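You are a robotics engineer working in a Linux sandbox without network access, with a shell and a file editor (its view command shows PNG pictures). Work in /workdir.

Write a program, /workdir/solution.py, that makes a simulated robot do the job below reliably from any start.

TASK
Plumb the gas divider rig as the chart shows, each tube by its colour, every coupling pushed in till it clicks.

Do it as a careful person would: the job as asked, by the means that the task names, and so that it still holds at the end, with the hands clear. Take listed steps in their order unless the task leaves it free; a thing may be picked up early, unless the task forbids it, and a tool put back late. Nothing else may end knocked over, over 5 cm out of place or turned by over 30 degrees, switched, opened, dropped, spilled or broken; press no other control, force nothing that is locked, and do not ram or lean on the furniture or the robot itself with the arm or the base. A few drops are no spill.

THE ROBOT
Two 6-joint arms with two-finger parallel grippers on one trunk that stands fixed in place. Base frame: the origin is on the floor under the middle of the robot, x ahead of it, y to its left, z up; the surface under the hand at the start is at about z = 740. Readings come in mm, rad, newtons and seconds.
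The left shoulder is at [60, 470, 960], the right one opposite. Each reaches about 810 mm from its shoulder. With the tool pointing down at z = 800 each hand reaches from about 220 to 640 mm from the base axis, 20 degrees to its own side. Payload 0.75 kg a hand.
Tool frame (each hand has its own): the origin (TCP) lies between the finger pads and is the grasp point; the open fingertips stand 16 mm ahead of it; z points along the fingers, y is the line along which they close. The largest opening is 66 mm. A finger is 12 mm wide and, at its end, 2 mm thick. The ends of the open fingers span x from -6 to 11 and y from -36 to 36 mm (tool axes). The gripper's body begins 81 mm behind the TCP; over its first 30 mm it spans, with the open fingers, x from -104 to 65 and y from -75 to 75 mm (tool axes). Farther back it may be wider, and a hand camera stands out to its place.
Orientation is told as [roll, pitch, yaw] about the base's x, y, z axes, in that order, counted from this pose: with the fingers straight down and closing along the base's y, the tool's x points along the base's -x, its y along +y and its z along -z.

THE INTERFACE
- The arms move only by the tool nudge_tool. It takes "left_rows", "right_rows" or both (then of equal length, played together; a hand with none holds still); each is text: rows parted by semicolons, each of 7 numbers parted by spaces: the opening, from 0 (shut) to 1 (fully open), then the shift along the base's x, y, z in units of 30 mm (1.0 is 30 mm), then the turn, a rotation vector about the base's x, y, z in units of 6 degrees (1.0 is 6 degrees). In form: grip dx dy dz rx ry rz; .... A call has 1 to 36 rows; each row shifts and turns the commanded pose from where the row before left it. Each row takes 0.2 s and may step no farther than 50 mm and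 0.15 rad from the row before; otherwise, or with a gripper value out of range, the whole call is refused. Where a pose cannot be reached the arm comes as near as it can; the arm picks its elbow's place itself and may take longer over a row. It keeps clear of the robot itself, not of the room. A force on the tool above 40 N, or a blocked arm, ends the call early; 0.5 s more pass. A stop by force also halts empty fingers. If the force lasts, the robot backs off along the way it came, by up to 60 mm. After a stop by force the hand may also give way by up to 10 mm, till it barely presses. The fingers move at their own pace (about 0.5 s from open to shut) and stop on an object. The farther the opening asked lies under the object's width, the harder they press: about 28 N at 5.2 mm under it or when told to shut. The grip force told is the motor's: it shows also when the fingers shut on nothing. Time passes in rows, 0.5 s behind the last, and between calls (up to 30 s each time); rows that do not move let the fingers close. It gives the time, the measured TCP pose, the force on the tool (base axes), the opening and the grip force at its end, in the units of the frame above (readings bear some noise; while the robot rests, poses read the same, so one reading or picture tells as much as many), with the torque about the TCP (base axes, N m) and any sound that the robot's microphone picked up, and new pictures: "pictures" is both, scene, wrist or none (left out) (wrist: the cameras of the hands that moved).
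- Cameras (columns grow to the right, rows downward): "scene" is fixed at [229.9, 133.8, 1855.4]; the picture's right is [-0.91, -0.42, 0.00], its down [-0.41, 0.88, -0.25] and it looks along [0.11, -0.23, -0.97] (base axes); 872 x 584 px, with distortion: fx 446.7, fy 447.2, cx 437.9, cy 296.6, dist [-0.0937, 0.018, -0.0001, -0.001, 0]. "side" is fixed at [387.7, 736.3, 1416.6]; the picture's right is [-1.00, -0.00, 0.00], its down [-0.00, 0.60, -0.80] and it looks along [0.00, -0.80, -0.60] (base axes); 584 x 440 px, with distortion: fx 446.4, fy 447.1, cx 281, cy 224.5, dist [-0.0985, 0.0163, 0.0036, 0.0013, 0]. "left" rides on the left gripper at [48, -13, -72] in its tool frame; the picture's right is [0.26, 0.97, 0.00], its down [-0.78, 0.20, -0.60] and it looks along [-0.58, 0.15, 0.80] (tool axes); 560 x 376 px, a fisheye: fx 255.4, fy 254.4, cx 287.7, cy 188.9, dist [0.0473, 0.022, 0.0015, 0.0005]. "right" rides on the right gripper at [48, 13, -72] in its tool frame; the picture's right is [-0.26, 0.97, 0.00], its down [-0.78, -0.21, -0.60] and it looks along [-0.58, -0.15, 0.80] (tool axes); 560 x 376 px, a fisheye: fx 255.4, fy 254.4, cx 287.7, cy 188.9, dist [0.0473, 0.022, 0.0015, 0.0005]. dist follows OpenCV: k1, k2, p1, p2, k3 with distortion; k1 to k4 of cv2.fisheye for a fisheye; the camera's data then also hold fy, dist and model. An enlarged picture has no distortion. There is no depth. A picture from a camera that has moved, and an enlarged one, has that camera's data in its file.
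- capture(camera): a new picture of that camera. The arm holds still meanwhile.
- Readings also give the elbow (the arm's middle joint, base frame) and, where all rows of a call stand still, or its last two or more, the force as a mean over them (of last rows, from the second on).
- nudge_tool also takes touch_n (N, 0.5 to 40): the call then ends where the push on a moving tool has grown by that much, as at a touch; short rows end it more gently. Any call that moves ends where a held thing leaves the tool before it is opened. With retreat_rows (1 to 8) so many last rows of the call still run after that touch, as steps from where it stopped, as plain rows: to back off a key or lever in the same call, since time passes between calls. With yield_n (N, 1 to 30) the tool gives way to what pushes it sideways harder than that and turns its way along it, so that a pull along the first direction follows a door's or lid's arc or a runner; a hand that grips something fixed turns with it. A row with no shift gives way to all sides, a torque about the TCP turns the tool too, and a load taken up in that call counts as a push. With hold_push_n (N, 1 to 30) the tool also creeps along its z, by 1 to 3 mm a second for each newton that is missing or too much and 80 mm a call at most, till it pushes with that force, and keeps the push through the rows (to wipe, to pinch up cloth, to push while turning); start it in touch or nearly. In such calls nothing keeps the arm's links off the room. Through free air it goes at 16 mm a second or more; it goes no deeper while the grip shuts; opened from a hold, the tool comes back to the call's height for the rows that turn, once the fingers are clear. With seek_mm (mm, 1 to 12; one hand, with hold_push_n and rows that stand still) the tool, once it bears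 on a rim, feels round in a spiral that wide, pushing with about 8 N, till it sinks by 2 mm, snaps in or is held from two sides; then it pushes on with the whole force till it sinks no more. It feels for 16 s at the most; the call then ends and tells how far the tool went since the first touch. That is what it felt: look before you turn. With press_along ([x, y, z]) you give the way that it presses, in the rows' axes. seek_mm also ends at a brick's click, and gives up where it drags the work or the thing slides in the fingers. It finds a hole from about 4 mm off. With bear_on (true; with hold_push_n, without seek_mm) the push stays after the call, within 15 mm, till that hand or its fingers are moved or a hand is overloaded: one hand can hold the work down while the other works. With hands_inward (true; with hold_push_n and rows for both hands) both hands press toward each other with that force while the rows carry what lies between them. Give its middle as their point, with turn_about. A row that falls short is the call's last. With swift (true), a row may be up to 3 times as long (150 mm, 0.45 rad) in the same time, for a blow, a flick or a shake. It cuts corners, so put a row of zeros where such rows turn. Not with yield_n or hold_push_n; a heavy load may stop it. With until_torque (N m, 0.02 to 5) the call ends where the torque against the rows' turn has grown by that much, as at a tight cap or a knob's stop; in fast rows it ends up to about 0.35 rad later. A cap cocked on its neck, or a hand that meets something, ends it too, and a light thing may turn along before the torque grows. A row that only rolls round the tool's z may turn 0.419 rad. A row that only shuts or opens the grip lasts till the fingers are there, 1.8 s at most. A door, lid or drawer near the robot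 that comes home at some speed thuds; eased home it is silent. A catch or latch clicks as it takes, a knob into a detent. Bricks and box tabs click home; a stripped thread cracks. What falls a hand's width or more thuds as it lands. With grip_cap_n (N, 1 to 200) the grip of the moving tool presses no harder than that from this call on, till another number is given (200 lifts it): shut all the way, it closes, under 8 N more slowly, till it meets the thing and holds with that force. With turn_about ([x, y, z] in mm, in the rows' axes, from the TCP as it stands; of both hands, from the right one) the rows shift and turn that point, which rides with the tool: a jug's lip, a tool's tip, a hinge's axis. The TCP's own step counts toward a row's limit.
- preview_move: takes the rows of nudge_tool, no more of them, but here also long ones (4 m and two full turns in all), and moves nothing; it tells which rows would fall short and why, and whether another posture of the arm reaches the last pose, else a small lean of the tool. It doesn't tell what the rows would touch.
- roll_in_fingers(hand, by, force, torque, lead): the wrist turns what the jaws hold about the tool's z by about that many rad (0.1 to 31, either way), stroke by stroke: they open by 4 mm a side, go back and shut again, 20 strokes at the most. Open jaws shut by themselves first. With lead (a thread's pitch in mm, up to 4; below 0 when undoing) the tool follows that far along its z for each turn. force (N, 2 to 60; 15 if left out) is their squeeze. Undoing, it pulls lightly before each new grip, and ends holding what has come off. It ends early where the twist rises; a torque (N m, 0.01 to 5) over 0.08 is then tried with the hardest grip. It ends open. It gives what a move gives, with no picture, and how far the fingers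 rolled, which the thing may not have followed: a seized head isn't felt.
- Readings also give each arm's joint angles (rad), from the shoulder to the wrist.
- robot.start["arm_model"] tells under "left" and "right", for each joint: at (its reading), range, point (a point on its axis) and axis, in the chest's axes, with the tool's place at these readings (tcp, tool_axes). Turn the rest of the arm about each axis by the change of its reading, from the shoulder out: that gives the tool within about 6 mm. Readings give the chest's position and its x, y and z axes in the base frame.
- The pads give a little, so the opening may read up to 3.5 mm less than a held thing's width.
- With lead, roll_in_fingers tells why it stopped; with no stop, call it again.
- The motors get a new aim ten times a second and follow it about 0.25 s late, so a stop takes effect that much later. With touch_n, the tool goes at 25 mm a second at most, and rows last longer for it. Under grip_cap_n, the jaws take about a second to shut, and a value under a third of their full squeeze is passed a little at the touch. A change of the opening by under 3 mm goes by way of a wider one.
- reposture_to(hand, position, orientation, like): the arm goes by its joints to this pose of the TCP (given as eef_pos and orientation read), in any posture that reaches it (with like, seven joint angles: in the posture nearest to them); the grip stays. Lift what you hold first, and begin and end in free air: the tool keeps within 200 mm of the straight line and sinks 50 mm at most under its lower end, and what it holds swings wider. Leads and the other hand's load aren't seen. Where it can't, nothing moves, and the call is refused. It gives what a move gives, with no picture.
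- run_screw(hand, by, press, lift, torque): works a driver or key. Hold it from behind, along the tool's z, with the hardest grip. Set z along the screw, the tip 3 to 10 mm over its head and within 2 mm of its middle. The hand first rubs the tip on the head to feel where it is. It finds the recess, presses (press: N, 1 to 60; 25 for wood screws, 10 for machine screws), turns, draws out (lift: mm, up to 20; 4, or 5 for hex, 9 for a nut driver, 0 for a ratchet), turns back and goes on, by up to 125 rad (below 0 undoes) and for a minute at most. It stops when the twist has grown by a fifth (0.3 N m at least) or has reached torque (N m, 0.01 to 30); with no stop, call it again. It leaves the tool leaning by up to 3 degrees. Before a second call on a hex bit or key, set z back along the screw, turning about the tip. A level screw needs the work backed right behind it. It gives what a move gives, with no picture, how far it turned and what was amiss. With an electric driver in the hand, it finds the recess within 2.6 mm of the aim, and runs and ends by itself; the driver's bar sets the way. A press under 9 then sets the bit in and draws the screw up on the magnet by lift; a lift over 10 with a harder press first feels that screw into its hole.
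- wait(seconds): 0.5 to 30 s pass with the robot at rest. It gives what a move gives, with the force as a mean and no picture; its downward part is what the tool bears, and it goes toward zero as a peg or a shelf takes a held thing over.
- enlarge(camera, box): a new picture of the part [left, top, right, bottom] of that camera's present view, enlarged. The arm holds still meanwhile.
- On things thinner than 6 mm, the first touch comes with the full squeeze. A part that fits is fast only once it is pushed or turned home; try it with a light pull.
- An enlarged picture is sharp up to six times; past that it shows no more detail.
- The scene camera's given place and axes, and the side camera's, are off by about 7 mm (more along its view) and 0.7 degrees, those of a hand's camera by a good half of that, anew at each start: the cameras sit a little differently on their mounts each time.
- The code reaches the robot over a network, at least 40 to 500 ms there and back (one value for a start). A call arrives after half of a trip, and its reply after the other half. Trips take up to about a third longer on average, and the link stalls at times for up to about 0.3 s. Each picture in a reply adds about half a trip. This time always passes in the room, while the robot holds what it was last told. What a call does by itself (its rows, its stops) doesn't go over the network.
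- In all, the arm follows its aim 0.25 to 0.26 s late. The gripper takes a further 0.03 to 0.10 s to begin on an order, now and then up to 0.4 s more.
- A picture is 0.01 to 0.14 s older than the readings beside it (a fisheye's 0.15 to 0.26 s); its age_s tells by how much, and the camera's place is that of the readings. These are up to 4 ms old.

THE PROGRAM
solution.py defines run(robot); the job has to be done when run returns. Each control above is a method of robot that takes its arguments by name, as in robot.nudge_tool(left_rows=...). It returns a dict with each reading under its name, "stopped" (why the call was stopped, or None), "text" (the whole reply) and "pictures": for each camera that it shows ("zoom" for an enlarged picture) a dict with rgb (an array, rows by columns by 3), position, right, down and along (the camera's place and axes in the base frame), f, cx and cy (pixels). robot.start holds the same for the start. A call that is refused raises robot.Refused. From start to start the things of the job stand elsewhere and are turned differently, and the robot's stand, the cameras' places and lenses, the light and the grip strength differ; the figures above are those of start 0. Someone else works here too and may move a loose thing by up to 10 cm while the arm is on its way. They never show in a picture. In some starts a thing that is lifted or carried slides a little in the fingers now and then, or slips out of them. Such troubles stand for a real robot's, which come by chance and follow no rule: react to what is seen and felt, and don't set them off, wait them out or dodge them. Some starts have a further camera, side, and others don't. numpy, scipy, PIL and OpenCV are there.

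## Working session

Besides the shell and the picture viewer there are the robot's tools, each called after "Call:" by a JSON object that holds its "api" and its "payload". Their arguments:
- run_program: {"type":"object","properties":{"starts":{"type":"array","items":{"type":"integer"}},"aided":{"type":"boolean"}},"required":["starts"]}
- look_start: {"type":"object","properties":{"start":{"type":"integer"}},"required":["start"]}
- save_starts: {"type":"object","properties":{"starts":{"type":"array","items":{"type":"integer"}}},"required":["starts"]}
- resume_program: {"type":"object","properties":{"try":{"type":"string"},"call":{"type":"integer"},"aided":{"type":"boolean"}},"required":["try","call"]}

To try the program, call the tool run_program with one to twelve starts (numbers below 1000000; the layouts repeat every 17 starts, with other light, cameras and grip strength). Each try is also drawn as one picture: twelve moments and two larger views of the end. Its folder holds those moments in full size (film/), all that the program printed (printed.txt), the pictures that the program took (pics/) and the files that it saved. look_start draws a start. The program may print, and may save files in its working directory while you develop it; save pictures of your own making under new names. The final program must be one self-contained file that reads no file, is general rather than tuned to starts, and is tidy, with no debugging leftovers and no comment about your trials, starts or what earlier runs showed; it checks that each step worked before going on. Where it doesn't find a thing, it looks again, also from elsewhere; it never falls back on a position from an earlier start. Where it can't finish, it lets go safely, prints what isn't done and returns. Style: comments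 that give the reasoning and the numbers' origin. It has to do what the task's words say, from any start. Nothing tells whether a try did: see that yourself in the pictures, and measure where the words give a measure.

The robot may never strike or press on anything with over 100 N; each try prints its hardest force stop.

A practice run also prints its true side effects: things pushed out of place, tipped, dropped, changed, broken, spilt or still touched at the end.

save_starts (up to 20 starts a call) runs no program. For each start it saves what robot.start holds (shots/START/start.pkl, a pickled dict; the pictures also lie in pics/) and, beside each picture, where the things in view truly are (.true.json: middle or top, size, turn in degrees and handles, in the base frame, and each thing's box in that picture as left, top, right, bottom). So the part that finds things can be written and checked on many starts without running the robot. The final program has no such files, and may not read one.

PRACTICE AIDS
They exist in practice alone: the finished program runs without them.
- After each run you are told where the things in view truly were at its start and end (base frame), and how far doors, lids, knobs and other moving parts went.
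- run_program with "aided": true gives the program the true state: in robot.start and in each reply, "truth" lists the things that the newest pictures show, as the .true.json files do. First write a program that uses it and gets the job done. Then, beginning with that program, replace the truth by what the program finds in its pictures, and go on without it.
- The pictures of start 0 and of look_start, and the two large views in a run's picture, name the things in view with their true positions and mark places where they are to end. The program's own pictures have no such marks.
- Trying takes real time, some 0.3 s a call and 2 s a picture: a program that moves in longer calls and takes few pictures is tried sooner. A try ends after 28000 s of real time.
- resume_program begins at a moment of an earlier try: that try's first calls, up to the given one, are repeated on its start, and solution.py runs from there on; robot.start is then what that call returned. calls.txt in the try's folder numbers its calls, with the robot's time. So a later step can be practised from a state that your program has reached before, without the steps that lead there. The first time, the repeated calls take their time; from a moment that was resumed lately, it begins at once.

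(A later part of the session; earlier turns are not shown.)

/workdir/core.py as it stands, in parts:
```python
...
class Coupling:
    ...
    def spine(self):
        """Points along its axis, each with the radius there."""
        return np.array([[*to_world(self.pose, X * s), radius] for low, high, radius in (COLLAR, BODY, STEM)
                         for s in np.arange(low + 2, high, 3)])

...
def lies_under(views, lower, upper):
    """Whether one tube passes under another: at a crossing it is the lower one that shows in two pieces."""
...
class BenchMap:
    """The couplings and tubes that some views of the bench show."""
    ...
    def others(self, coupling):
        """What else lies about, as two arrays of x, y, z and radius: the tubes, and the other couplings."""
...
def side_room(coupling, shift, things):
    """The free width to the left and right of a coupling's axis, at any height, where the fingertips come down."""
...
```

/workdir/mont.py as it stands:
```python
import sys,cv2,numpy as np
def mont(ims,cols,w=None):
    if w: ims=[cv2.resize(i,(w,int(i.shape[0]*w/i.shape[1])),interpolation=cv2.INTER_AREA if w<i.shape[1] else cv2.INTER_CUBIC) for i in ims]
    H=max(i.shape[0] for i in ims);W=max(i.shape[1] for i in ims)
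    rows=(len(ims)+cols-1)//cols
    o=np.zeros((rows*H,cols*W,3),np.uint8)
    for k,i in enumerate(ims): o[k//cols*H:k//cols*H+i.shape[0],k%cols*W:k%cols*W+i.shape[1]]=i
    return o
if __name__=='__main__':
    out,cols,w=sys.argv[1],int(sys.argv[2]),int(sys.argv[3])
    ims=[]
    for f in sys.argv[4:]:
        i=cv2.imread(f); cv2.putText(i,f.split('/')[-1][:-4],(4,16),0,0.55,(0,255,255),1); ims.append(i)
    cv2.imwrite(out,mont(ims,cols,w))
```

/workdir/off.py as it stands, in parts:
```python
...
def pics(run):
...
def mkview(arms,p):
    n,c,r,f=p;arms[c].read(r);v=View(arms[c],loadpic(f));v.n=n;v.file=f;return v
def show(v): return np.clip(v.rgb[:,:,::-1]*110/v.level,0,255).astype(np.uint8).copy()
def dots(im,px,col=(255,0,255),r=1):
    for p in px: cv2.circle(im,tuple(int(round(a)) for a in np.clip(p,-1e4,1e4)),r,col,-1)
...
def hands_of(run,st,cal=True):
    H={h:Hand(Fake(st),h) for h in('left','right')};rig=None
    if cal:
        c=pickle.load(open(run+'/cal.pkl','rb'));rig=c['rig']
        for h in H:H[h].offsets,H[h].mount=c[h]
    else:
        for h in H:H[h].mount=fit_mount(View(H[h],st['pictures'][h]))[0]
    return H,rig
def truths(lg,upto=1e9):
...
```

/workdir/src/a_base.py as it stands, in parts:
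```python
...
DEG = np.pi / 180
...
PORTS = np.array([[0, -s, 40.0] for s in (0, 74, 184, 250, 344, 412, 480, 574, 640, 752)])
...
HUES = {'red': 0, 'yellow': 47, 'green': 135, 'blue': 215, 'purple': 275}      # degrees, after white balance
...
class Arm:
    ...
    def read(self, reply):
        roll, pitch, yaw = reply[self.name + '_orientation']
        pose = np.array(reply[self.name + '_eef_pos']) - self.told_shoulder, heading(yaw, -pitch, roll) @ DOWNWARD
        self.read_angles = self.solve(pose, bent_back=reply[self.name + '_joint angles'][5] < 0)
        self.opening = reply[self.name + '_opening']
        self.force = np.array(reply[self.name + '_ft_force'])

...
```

Call:
{"api": "run_program", "payload": {"starts": [1,10,11,12,13], "aided": true}}

```text
start 1: the program ran to its end; ended at 70 s after 25 calls; force stops 0; side effects: none; picture: runs/009_start1/film.png
truly, at the start (base frame, mm): yellow tube middle [292.0, 6.0, 743.0]; yellow coupling middle [411.0, 78.0, 747.0], turned -76.0 degrees; yellow coupling middle [431.0, 1.0, 747.0], turned -76.0 degrees; red tube middle [295.0, 200.0, 743.0]; red coupling middle [403.0, 289.0, 747.0], turned -67.0 degrees; red coupling middle [434.0, 216.0, 747.0], turned -67.0 degrees; blue tube middle [331.0, -248.0, 743.0]; blue coupling middle [457.0, -188.0, 747.0], turned -82.0 degrees; blue coupling middle [469.0, -267.0, 747.0], turned -82.0 degrees; green tube middle [347.0, -443.0, 743.0]; green coupling middle [470.0, -377.0, 747.0], turned -78.0 degrees; green coupling middle [486.0, -455.0, 747.0], turned -78.0 degrees; purple tube middle [316.0, -286.0, 744.0]; purple coupling middle [443.0, -229.0, 747.0], turned -79.0 degrees; purple coupling middle [455.0, -308.0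, 747.0], turned -80.0 degrees
truly, at the end (base frame, mm): yellow tube middle [292.0, 6.0, 743.0]; yellow coupling middle [411.0, 78.0, 747.0], turned -76.0 degrees; yellow coupling middle [431.0, 1.0, 747.0], turned -76.0 degrees; red tube middle [295.0, 200.0, 743.0]; red coupling middle [403.0, 289.0, 747.0], turned -67.0 degrees; red coupling middle [434.0, 216.0, 747.0], turned -67.0 degrees; blue tube middle [331.0, -248.0, 743.0]; blue coupling middle [457.0, -188.0, 747.0], turned -82.0 degrees; blue coupling middle [469.0, -267.0, 747.0], turned -82.0 degrees; green tube middle [347.0, -443.0, 743.0]; green coupling middle [470.0, -377.0, 747.0], turned -78.0 degrees; green coupling middle [486.0, -455.0, 747.0], turned -78.0 degrees; purple tube middle [316.0, -286.0, 744.0]; purple coupling middle [443.0, -229.0, 747.0], turned -79.0 degrees; purple coupling middle [455.0, -308.0, 747.0], turned -80.0 degrees; bridge tube middle [428.0, 780.0, 773.0], turned -90.0 degrees

start 10: the program ran to its end; ended at 73 s after 25 calls; force stops 0; side effects: none; picture: runs/009_start10/film.png
truly, at the start (base frame, mm): yellow tube middle [342.0, 145.0, 744.0]; yellow coupling middle [481.0, 141.0, 747.0], turned -106.0 degrees; yellow coupling middle [457.0, 64.0, 747.0], turned -109.0 degrees; red tube middle [384.0, 262.0, 744.0]; red coupling middle [496.0, 345.0, 747.0], turned -70.0 degrees; red coupling middle [523.0, 270.0, 747.0], turned -70.0 degrees; blue tube middle [371.0, 32.0, 743.0]; blue coupling middle [516.0, 8.0, 747.0], turned -130.0 degrees; blue coupling middle [465.0, -53.0, 747.0], turned -130.0 degrees; green tube middle [294.0, -255.0, 744.0]; green coupling middle [433.0, -212.0, 747.0], turned -86.0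 degrees; green coupling middle [423.0, -310.0, 747.0], turned -97.0 degrees; purple tube middle [401.0, -286.0, 743.0]; purple coupling middle [530.0, -233.0, 747.0], turned -83.0 degrees; purple coupling middle [538.0, -312.0, 747.0], turned -84.0 degrees
truly, at the end (base frame, mm): yellow tube middle [342.0, 145.0, 744.0]; yellow coupling middle [481.0, 141.0, 747.0], turned -106.0 degrees; yellow coupling middle [457.0, 64.0, 747.0], turned -109.0 degrees; red tube middle [384.0, 262.0, 744.0]; red coupling middle [496.0, 345.0, 747.0], turned -70.0 degrees; red coupling middle [523.0, 270.0, 747.0], turned -70.0 degrees; blue tube middle [371.0, 32.0, 743.0]; blue coupling middle [516.0, 8.0, 747.0], turned -130.0 degrees; blue coupling middle [465.0, -53.0, 747.0], turned -130.0 degrees; green tube middle [294.0, -255.0, 744.0]; green coupling middle [433.0, -212.0, 747.0], turned -86.0 degrees; green coupling middle [423.0, -310.0, 747.0], turned -97.0 degrees; purple tube middle [401.0, -286.0, 743.0]; purple coupling middle [530.0, -233.0, 747.0], turned -83.0 degrees; purple coupling middle [538.0, -312.0, 747.0], turned -84.0 degrees; bridge tube middle [428.0, 830.0, 773.0], turned -90.0 degrees

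start 11: the program ran to its end; ended at 70 s after 25 calls; force stops 0; side effects: none; picture: runs/009_start11/film.png
truly, at the start (base frame, mm): yellow tube middle [381.0, 88.0, 744.0]; yellow coupling middle [521.0, 127.0, 747.0], turned -99.0 degrees; yellow coupling middle [509.0, 48.0, 747.0], turned -99.0 degrees; red tube middle [291.0, 116.0, 743.0]; red coupling middle [428.0, 142.0, 747.0], turned -96.0 degrees; red coupling middle [420.0, 63.0, 747.0], turned -96.0 degrees; blue tube middle [322.0, -147.0, 744.0]; blue coupling middle [446.0, -72.0, 747.0], turned -75.0 degrees; blue coupling middle [456.0, -150.0, 747.0], turned -74.0 degrees; green tube middle [373.0, -391.0, 743.0]; green coupling middle [505.0, -436.0, 747.0], turned -126.0 degrees; green coupling middle [458.0, -501.0, 747.0], turned -126.0 degrees; purple tube middle [368.0, -257.0, 744.0]; purple coupling middle [501.0, -280.0, 747.0], turned -124.0 degrees; purple coupling middle [485.0, -316.0, 747.0], turned -99.0 degrees
truly, at the end (base frame, mm): yellow tube middle [381.0, 88.0, 744.0]; yellow coupling middle [521.0, 127.0, 747.0], turned -99.0 degrees; yellow coupling middle [509.0, 48.0, 747.0], turned -99.0 degrees; red tube middle [291.0, 116.0, 743.0]; red coupling middle [428.0, 142.0, 747.0], turned -96.0 degrees; red coupling middle [420.0, 63.0, 747.0], turned -96.0 degrees; blue tube middle [322.0, -147.0, 744.0]; blue coupling middle [446.0, -72.0, 747.0], turned -75.0 degrees; blue coupling middle [456.0, -150.0, 747.0], turned -74.0 degrees; green tube middle [373.0, -391.0, 743.0]; green coupling middle [505.0, -436.0, 747.0], turned -126.0 degrees; green coupling middle [458.0, -501.0, 747.0], turned -126.0 degrees; purple tube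 middle [368.0, -257.0, 744.0]; purple coupling middle [501.0, -280.0, 747.0], turned -124.0 degrees; purple coupling middle [485.0, -316.0, 747.0], turned -99.0 degrees; bridge tube middle [428.0, 780.0, 773.0], turned -90.0 degrees

start 12: the program ran to its end; ended at 69 s after 24 calls; force stops 0; side effects: none; picture: runs/009_start12/film.png
truly, at the start (base frame, mm): yellow tube middle [275.0, 174.0, 744.0]; yellow coupling middle [409.0, 140.0, 747.0], turned -120.0 degrees; yellow coupling middle [374.0, 73.0, 747.0], turned -118.0 degrees; red tube middle [289.0, 236.0, 744.0]; red coupling middle [425.0, 273.0, 747.0], turned -92.0 degrees; red coupling middle [421.0, 196.0, 747.0], turned -92.0 degrees; blue tube middle [317.0, -13.0, 744.0]; blue coupling middle [439.0, 72.0, 747.0], turned -88.0 degrees; blue coupling middle [442.0, -8.0, 747.0], turned -88.0 degrees; green tube middle [342.0, -317.0, 743.0]; green coupling middle [482.0, -318.0, 747.0], turned -107.0 degrees; green coupling middle [459.0, -394.0, 747.0], turned -107.0 degrees; purple tube middle [290.0, -87.0, 743.0]; purple coupling middle [427.0, -61.0, 747.0], turned -96.0 degrees; purple coupling middle [420.0, -140.0, 747.0], turned -96.0 degrees
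truly, at the end (base frame, mm): yellow tube middle [275.0, 174.0, 744.0]; yellow coupling middle [409.0, 140.0, 747.0], turned -120.0 degrees; yellow coupling middle [374.0, 73.0, 747.0], turned -118.0 degrees; red tube middle [289.0, 236.0, 744.0]; red coupling middle [425.0, 273.0, 747.0], turned -92.0 degrees; red coupling middle [421.0, 196.0, 747.0], turned -92.0 degrees; blue tube middle [317.0, -13.0, 744.0]; blue coupling middle [439.0, 72.0, 747.0], turned -88.0 degrees; blue coupling middle [442.0, -8.0, 747.0], turned -88.0 degrees; green tube middle [342.0, -317.0, 743.0]; green coupling middle [482.0, -318.0, 747.0], turned -107.0 degrees; green coupling middle [459.0, -394.0, 747.0], turned -107.0 degrees; purple tube middle [290.0, -87.0, 743.0]; purple coupling middle [427.0, -61.0, 747.0], turned -96.0 degrees; purple coupling middle [420.0, -140.0, 747.0], turned -96.0 degrees; bridge tube middle [378.0, 830.0, 773.0], turned -90.0 degrees

start 13: the program ran to its end; ended at 65 s after 25 calls; force stops 0; side effects: none; picture: runs/009_start13/film.png
truly, at the start (base frame, mm): yellow tube middle [355.0, 58.0, 745.0]; yellow coupling middle [490.0, 72.0, 747.0], turned -99.0 degrees; yellow coupling middle [478.0, -7.0, 747.0], turned -99.0 degrees; red tube middle [272.0, 73.0, 743.0]; red coupling middle [382.0, 159.0, 747.0], turned -69.0 degrees; red coupling middle [411.0, 84.0, 747.0], turned -69.0 degrees; blue tube middle [375.0, -154.0, 743.0]; blue coupling middle [497.0, -85.0, 747.0], turned -77.0 degrees; blue coupling middle [514.0, -163.0, 747.0], turned -78.0 degrees; green tube middle [375.0, -296.0, 744.0]; green coupling middle [510.0, -330.0, 747.0], turned -120.0 degrees; green coupling middle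 [469.0, -399.0, 747.0], turned -120.0 degrees; purple tube middle [337.0, -238.0, 744.0]; purple coupling middle [472.0, -257.0, 747.0], turned -115.0 degrees; purple coupling middle [445.0, -332.0, 747.0], turned -114.0 degrees
truly, at the end (base frame, mm): yellow tube middle [355.0, 58.0, 745.0]; yellow coupling middle [490.0, 72.0, 747.0], turned -99.0 degrees; yellow coupling middle [478.0, -7.0, 747.0], turned -99.0 degrees; red tube middle [272.0, 73.0, 743.0]; red coupling middle [382.0, 159.0, 747.0], turned -69.0 degrees; red coupling middle [411.0, 84.0, 747.0], turned -69.0 degrees; blue tube middle [375.0, -154.0, 743.0]; blue coupling middle [497.0, -85.0, 747.0], turned -77.0 degrees; blue coupling middle [514.0, -163.0, 747.0], turned -78.0 degrees; green tube middle [375.0, -296.0, 744.0]; green coupling middle [510.0, -330.0, 747.0], turned -120.0 degrees; green coupling middle [469.0, -399.0, 747.0], turned -120.0 degrees; purple tube middle [337.0, -238.0, 744.0]; purple coupling middle [472.0, -257.0, 747.0], turned -115.0 degrees; purple coupling middle [445.0, -332.0, 747.0], turned -114.0 degrees; bridge tube middle [428.0, 780.0, 773.0], turned -90.0 degrees
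```

```bash
cd /workdir; for s in 1 10 11 12 13; do grep -v '^    \|^posture' runs/009_start$s/dbg.txt; done; python3 - <<'E'
s=open('/workdir/off.py').read()
s=s.replace(";rig=c['rig']","").replace("H[h].offsets,H[h].mount=c[h]","H[h].offsets,H[h].mount,H[h].shoulder=c[h];H[h].knows_rig=True").replace("return H,rig","return H")
s+='''
BGR={'red':(0,0,255),'yellow':(0,200,230),'green':(0,170,0),'blue':(255,80,0),'purple':(200,0,160)}
def drawmap(b,k=1.5):
    im=np.full((int(340*k),int(1100*k),3),255,np.uint8);px=lambda p:np.c_[(170-p[:,1])*k,(10-p[:,0])*k]
    dots(im,px(PORTS),(0,0,0),5)
    for c,t in b.tubes.items():
        for p,z in zip(px(t),t[:,2]):dots(im,[p],BGR[c],1 if z<8 else 2 if z<20 else 3)
    for c in b.couplings:
        sp=c.spine()
        for p,r in zip(px(sp),sp[:,3]):cv2.circle(im,tuple(p.round().astype(int)),int(r*k),BGR[c.colour],1)
    return im
'''
open('/workdir/off.py','w').write(s)
E
cat > t8.py <<'E'
from off import *
import time
ims=[]
for s in (1,10,11,12,13):
    run='runs/009_start%d'%s
    st,lg,P=pics(run);H=hands_of(run,st);T=truths(lg)
    V=[mkview(H,p) for p in P if p[0]>0];V=[v for v in V if abs(v.tool[0][2]-160)<12 and abs(v.tool[0][0]+145)>22 and v.tool[1][0,2]<.2]
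    t=time.time();b=BenchMap(V,HUES);print(s,len(V),'time',time.time()-t)
    org=np.array([560.5 if s!=12 else 510.5,281.7 if s in(1,11,13) else 331.7,740])
    for c in b.couplings:
        k=min((k for k in T if k[0]==c.colour),key=lambda k:np.linalg.norm(T[k][0]-org-c.middle));tu,sp=b.others(c)
        print('   ',c.colour,c.middle+org-T[k][0],((c.x[3]-T[k][1])/DEG).round(),side_room(c,-2,tu),side_room(c,-2,sp))
    print([(a,c) for a,c in itertools.permutations(HUES,2) if lies_under(V,a,c)])
    ims.append(drawmap(b,1.))
    if s==11:cv2.imwrite('v/b.png',mont([show(v) for v in V],3))
cv2.imwrite('v/a.png',mont(ims,1))
E
python3 t8.py > v/o.txt; grep -v spot v/o.txt; grep spot v/o.txt | head -32
```

```text
[ 45.43333477 -12.20837826 -69.24892268] 1.0
[ 49.69903636  14.63355169 -74.21083995] 1.0
row left [0, 1, 2, 3, 4, 5, 6, 7]
survey 40 [0.2  0.33 0.59] [-569.7 -279.2   -2.6] [-0.2   0.23  0.65 -0.28 -0.4  -2.42 -1.26 -2.86 -0.13 -0.22 -0.04]
row right [0, 1, 2, 3, 4, 5, 6, 7, 8, 9]
survey 42 [0.47 1.04 3.58] [-560.  -281.4    0.3] [-0.38 -0.02  0.72 -0.18  0.12 -1.67  0.65  3.76  0.04 -0.28 -0.02]
real 90.68063020706177 3.456894859
[ 47.88312356 -11.10663649 -71.08665409] 1.0
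[ 46.91092468   7.66435789 -73.04108837] 0.984375
row left [0, 1, 2, 3, 4, 5, 6, 7, 8]
survey 41 [0.35 0.58 1.23] [-556.4 -330.6    3.8] [-0.23 -0.33  0.28  0.4   0.71 -1.21  0.5   0.8  -0.11 -0.19  0.04]
row right [0, 1, 2, 3, 4, 6, 7, 8, 9]
survey 35 [0.28 0.65 0.85] [-571.1 -332.3    0.4] [ 0.08 -0.03 -0.98  0.15 -0.16  2.37 -2.02  3.25  0.06  0.06  0.04]
real 95.95735454559326 3.384693908
[ 46.11858469 -12.86997943 -70.03711154] 1.0
[ 55.63591103  13.38894602 -77.43896843] 1.0
row left [0, 1, 3, 4, 5, 6, 7]
survey 39 [0.37 1.48 3.16] [-561.8 -279.7    1.7] [-0.12 -0.15  0.87  0.19  0.18 -2.69 -0.2   2.87 -0.06  0.02  0.03]
row right [0, 1, 2, 3, 4, 5, 6, 7, 8, 9]
survey 48 [0.28 0.5  1.09] [-562.2 -287.1   -0.1] [ 0.28  0.01 -1.72  0.27 -0.52  5.65  0.89 -1.81  0.01  0.02 -0.05]
real 83.49426364898682 3.248563917
[ 47.27267406 -13.88179386 -75.65046597] 1.0
[ 46.32752309  12.4207902  -75.41159726] 1.0
row left [0, 1, 2, 3, 4, 5, 6, 7, 8]
survey 40 [0.24 0.59 1.26] [-517.2 -329.9   -1.4] [-0.26  0.11  0.89 -0.17 -0.   -2.55 -1.09 -0.46 -0.08  0.17  0.01]
row right [2, 3, 4, 5, 6, 7, 8, 9]
survey 35 [0.26 0.66 1.1 ] [-512.9 -332.1    3.4] [ 0.14 -0.27  0.06  0.58  0.12  0.07 -0.41  1.02  0.03 -0.18 -0.07]
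real 90.86287879943848 3.254480758
[ 46.13404879 -15.4990919  -71.82730268] 0.984375
[ 53.59509329  15.74071812 -77.22157346] 1.0
row left [0, 1, 2, 3, 4, 5, 6, 7, 8]
survey 40 [0.26 0.51 0.91] [-560.  -282.5    1.8] [-0.09 -0.15 -0.86  0.36  0.17  2.15  0.19  5.42 -0.06 -0.03  0.07]
row right [0, 1, 2, 3, 4, 5, 6, 7, 8, 9]
survey 45 [0.26 0.54 1.04] [-570.2 -282.8   -0.6] [-0.03  0.06 -0.27 -0.25  0.08  1.07 -2.04  3.54 -0.13  0.04  0.01]
real 87.87688088417053 3.23611756
1 8 time 2.4944684505462646
    red [-3.29 -0.74  0.  ] 2.0 [50. 50.] [50. 50.]
    red [-2.91 -1.01  0.  ] -0.0 [50. 50.] [50. 50.]
    yellow [-3.62 -0.43  0.  ] 1.0 [50. 50.] [50. 50.]
    yellow [-3.59 -1.61  0.  ] 1.0 [50. 50.] [50. 50.]
    green [-3.45 -1.33  0.  ] 1.0 [50. 50.] [50. 50.]
    green [-2.98 -1.43  0.  ] -1.0 [50. 50.] [50. 50.]
    blue [-4.21 -1.02  0.  ] -0.0 [50.   35.61] [50.  32.2]
    blue [-3.33 -0.69  0.  ] -0.0 [36.85 35.9 ] [33.05 31.62]
    purple [-3.9  -2.06  0.  ] -0.0 [36.74 35.88] [35.32 35.37]
    purple [-3.02 -1.1   0.  ] 0.0 [36.79 50.  ] [34.67 50.  ]
[('red', 'yellow'), ('red', 'purple'), ('blue', 'yellow')]
10 8 time 2.0632007122039795
    red [-1.65  0.16  0.  ] -0.0 [50. 50.] [50. 50.]
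    red [-3.55  0.06  2.  ] 2.0 [50. 50.] [50. 50.]
    yellow [-1.75  0.01  0.  ] 1.0 [50. 50.] [50. 50.]
    yellow [-3.32 -0.16  0.  ] -1.0 [50.    7.76] [50. 50.]
    green [-4.15  0.87  0.  ] -1.0 [50.   21.87] [50. 50.]
    green [-3.76 -0.8   2.  ] 1.0 [50.  18.7] [50. 50.]
    blue [-2.24 -0.61  0.  ] -0.0 [50. 50.] [50. 50.]
    blue [-2.25 -0.46  0.  ] 1.0 [50. 50.] [50. 50.]
    purple [-2.16  0.04  0.  ] 0.0 [23.17 50.  ] [50. 50.]
    purple [-0.93  1.57  2.  ] -170.0 [50. 50.] [50. 50.]
[('yellow', 'red'), ('yellow', 'blue'), ('purple', 'green')]
11 8 time 2.224059820175171
    red [-2.59 -0.18  0.  ] -1.0 [50.    6.37] [50. 50.]
    red [-3.26 -1.16  0.  ] -2.0 [50.    9.39] [50. 50.]
    yellow [-5.42  0.47  0.  ] 1.0 [50. 50.] [50. 50.]
    yellow [-3.88 -0.13  0.  ] 1.0 [50. 50.] [50. 50.]
    green [-2.15 -0.01  0.  ] -1.0 [50. 50.] [50. 50.]
    green [-2.97 -0.1   0.  ] 1.0 [50. 50.] [50. 50.]
    blue [-3.18 -0.48  0.  ] 0.0 [50. 50.] [50. 50.]
    blue [-2.67  0.1   0.  ] -1.0 [50. 50.] [50. 50.]
    purple [-2.41  0.78  0.  ] 1.0 [46.76 50.  ] [35.34 50.  ]
    purple [-2.66  0.22  0.  ] 2.0 [50. 50.] [50.   34.01]
[('blue', 'purple')]
12 7 time 1.5212092399597168
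    red [-4.31 -0.52  0.  ] -0.0 [50. 50.] [50.   47.14]
    red [-2.54 -0.64  0.  ] -0.0 [50. 50.] [50. 50.]
    yellow [-3.18 -0.47  0.  ] 0.0 [50. 50.] [48.93 50.  ]
    yellow [-3.33  0.94  0.  ] 0.0 [50.   33.52] [50. 50.]
    green [-2.76  0.45  0.  ] -0.0 [50. 50.] [50. 50.]
    green [-3.29  0.2   0.  ] -0.0 [50. 50.] [50. 50.]
    blue [-1.79 -1.01  0.  ] 1.0 [50. 50.] [50. 50.]
    blue [0.91 0.08 0.  ] 0.0 [50. 50.] [50.   45.53]
    purple [-3.79  0.38  0.  ] 0.0 [50. 50.] [50. 50.]
    purple [-2.23  0.45  0.  ] 1.0 [48.16 50.  ] [45.03 50.  ]
[('yellow', 'red'), ('blue', 'yellow'), ('purple', 'blue')]
13 8 time 2.313713788986206
    red [-2.33 -0.57  0.  ] 1.0 [50.   42.55] [50. 50.]
    red [-3.02 -1.07  0.  ] -1.0 [12.88 50.  ] [50. 50.]
    yellow [-3.31 -0.48  0.  ] 1.0 [50. 50.] [50. 50.]
    yellow [-3.64 -0.48  0.  ] -1.0 [50. 50.] [50. 50.]
    green [-2.65 -0.04  0.  ] 0.0 [50. 50.] [50. 50.]
    green [-2.55 -0.55  0.  ] 0.0 [50. 50.] [50. 50.]
    blue [-3.72 -0.79  0.  ] 2.0 [50. 50.] [50. 50.]
    blue [-3.31 -0.79  0.  ] 0.0 [50. 50.] [50. 50.]
    purple [-2.79 -0.58  0.  ] -1.0 [31.96 41.9 ] [50. 50.]
    purple [-3.34 -0.49  0.  ] 2.0 [50.   35.88] [50. 50.]
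[('red', 'yellow'), ('green', 'blue'), ('blue', 'yellow'), ('blue', 'purple'), ('purple', 'green')]
      spot red [-133.1  -67.5    7. ] [-133.1  -68.3    7. ] [23.  0.] 585 3
      spot red [-164.5    5.7    7. ] [-164.5    5.     7. ] [25.  0.] 603 3
      spot yellow [-135.2 -281.8    7. ] [-137.  -283.3    7. ] [15.  0.] 634 3
      spot yellow [-155.3 -203.3    7. ] [-157.  -205.1    7. ] [15.  0.] 639 3
      spot yellow [-3. -3. 43.] [ 0.2 -0.5 40.5] [-125.   27.] 156 2
      spot yellow [  -3.3 -637.7   43. ] [  -0.1 -641.7   40.5] [118.  21.] -6 3
      spot yellow [ -11.6 -266.8   49. ] [ -12.3 -269.3   53. ] [-121.   31.] -28 3
      spot green [ -78.9 -738.2    7. ] [ -81.4 -739.     7. ] [11.  0.] 460 3
      spot green [ -97.9 -660.9    7. ] [ -97.9 -660.9    7. ] [13.  0.] 464 3
      spot green [  -3.2 -135.1   51. ] [  -2.4 -134.4   52.8] [-119.  -47.] 339 2
      spot blue [-110.2 -471.3    7. ] [-111.7 -471.3    7. ] [8. 0.] 519 3
      spot blue [ -99.5 -550.7    7. ] [ -98.8 -549.9    7. ] [8. 0.] 517 3
      spot purple [-124.6 -512.8    7. ] [-125.3 -513.5    7. ] [11.  0.] 517 3
      spot purple [-117.2 -593.     7. ] [-112.5 -591.5    7. ] [10.  0.] 470 3
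      spot red [-72.6  12.    9. ] [-71.8  12.    9. ] [22.  0.] 493 3
      spot red [-41.9 -63.9   7. ] [-42.9 -62.9   7. ] [20.  0.] 522 3
      spot yellow [-110.6 -266.6    7. ] [-110.6 -266.6    7. ] [-20.   0.] 628 3
      spot yellow [ -85.8 -189.6    7. ] [ -85.1 -189.6    7. ] [-15.   0.] 633 3
      spot yellow [ -3.2 -76.8  45. ] [  0.1 -72.8  41. ] [-128.   18.] 309 1
      spot yellow [  -4.  -568.4   43. ] [  -4.  -572.4   42.2] [-62. -27.] 41 2
      spot yellow [-3.2 -3.7 45. ] [-0.7  0.3 41.8] [-125.   30.] 137 1
      spot green [-142.4 -641.1    7. ] [-145.6 -640.3    7. ] [-8.  0.] 483 3
      spot green [-132. -544.    9.] [-135.3 -544.8    9. ] [5. 0.] 427 3
      spot blue [-101.6 -382.7    7. ] [-100.8 -382.7    7. ] [-40.   0.] 517 3
      spot blue [ -45.8 -324.1    7. ] [ -49.8 -321.6    7. ] [-39.   0.] 493 2
      spot blue [-277.8 -271.4    7. ] [-281.1 -276.2    7. ] [-105.    0.] 167 1
      spot purple [ -40.6 -565.2    7. ] [ -36.6 -565.2    7. ] [7. 0.] 500 2
      spot purple [ -22.7 -640.8    9. ] [ -27.4 -642.5    9. ] [-164.    0.] 236 2
      spot red [-147.  -219.4    7. ] [-147.7 -219.4    7. ] [-8.  0.] 570 3
      spot red [-139.1 -138.7    7. ] [-139.1 -139.5    7. ] [-7.  0.] 613 3
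      spot yellow [ -45.6 -154.2    7. ] [ -47.3 -154.2    7. ] [-8.  0.] 646 3
      spot yellow [ -65.6 -233.4    7. ] [ -60.9 -232.6    7. ] [-8.  0.] 709 3
```

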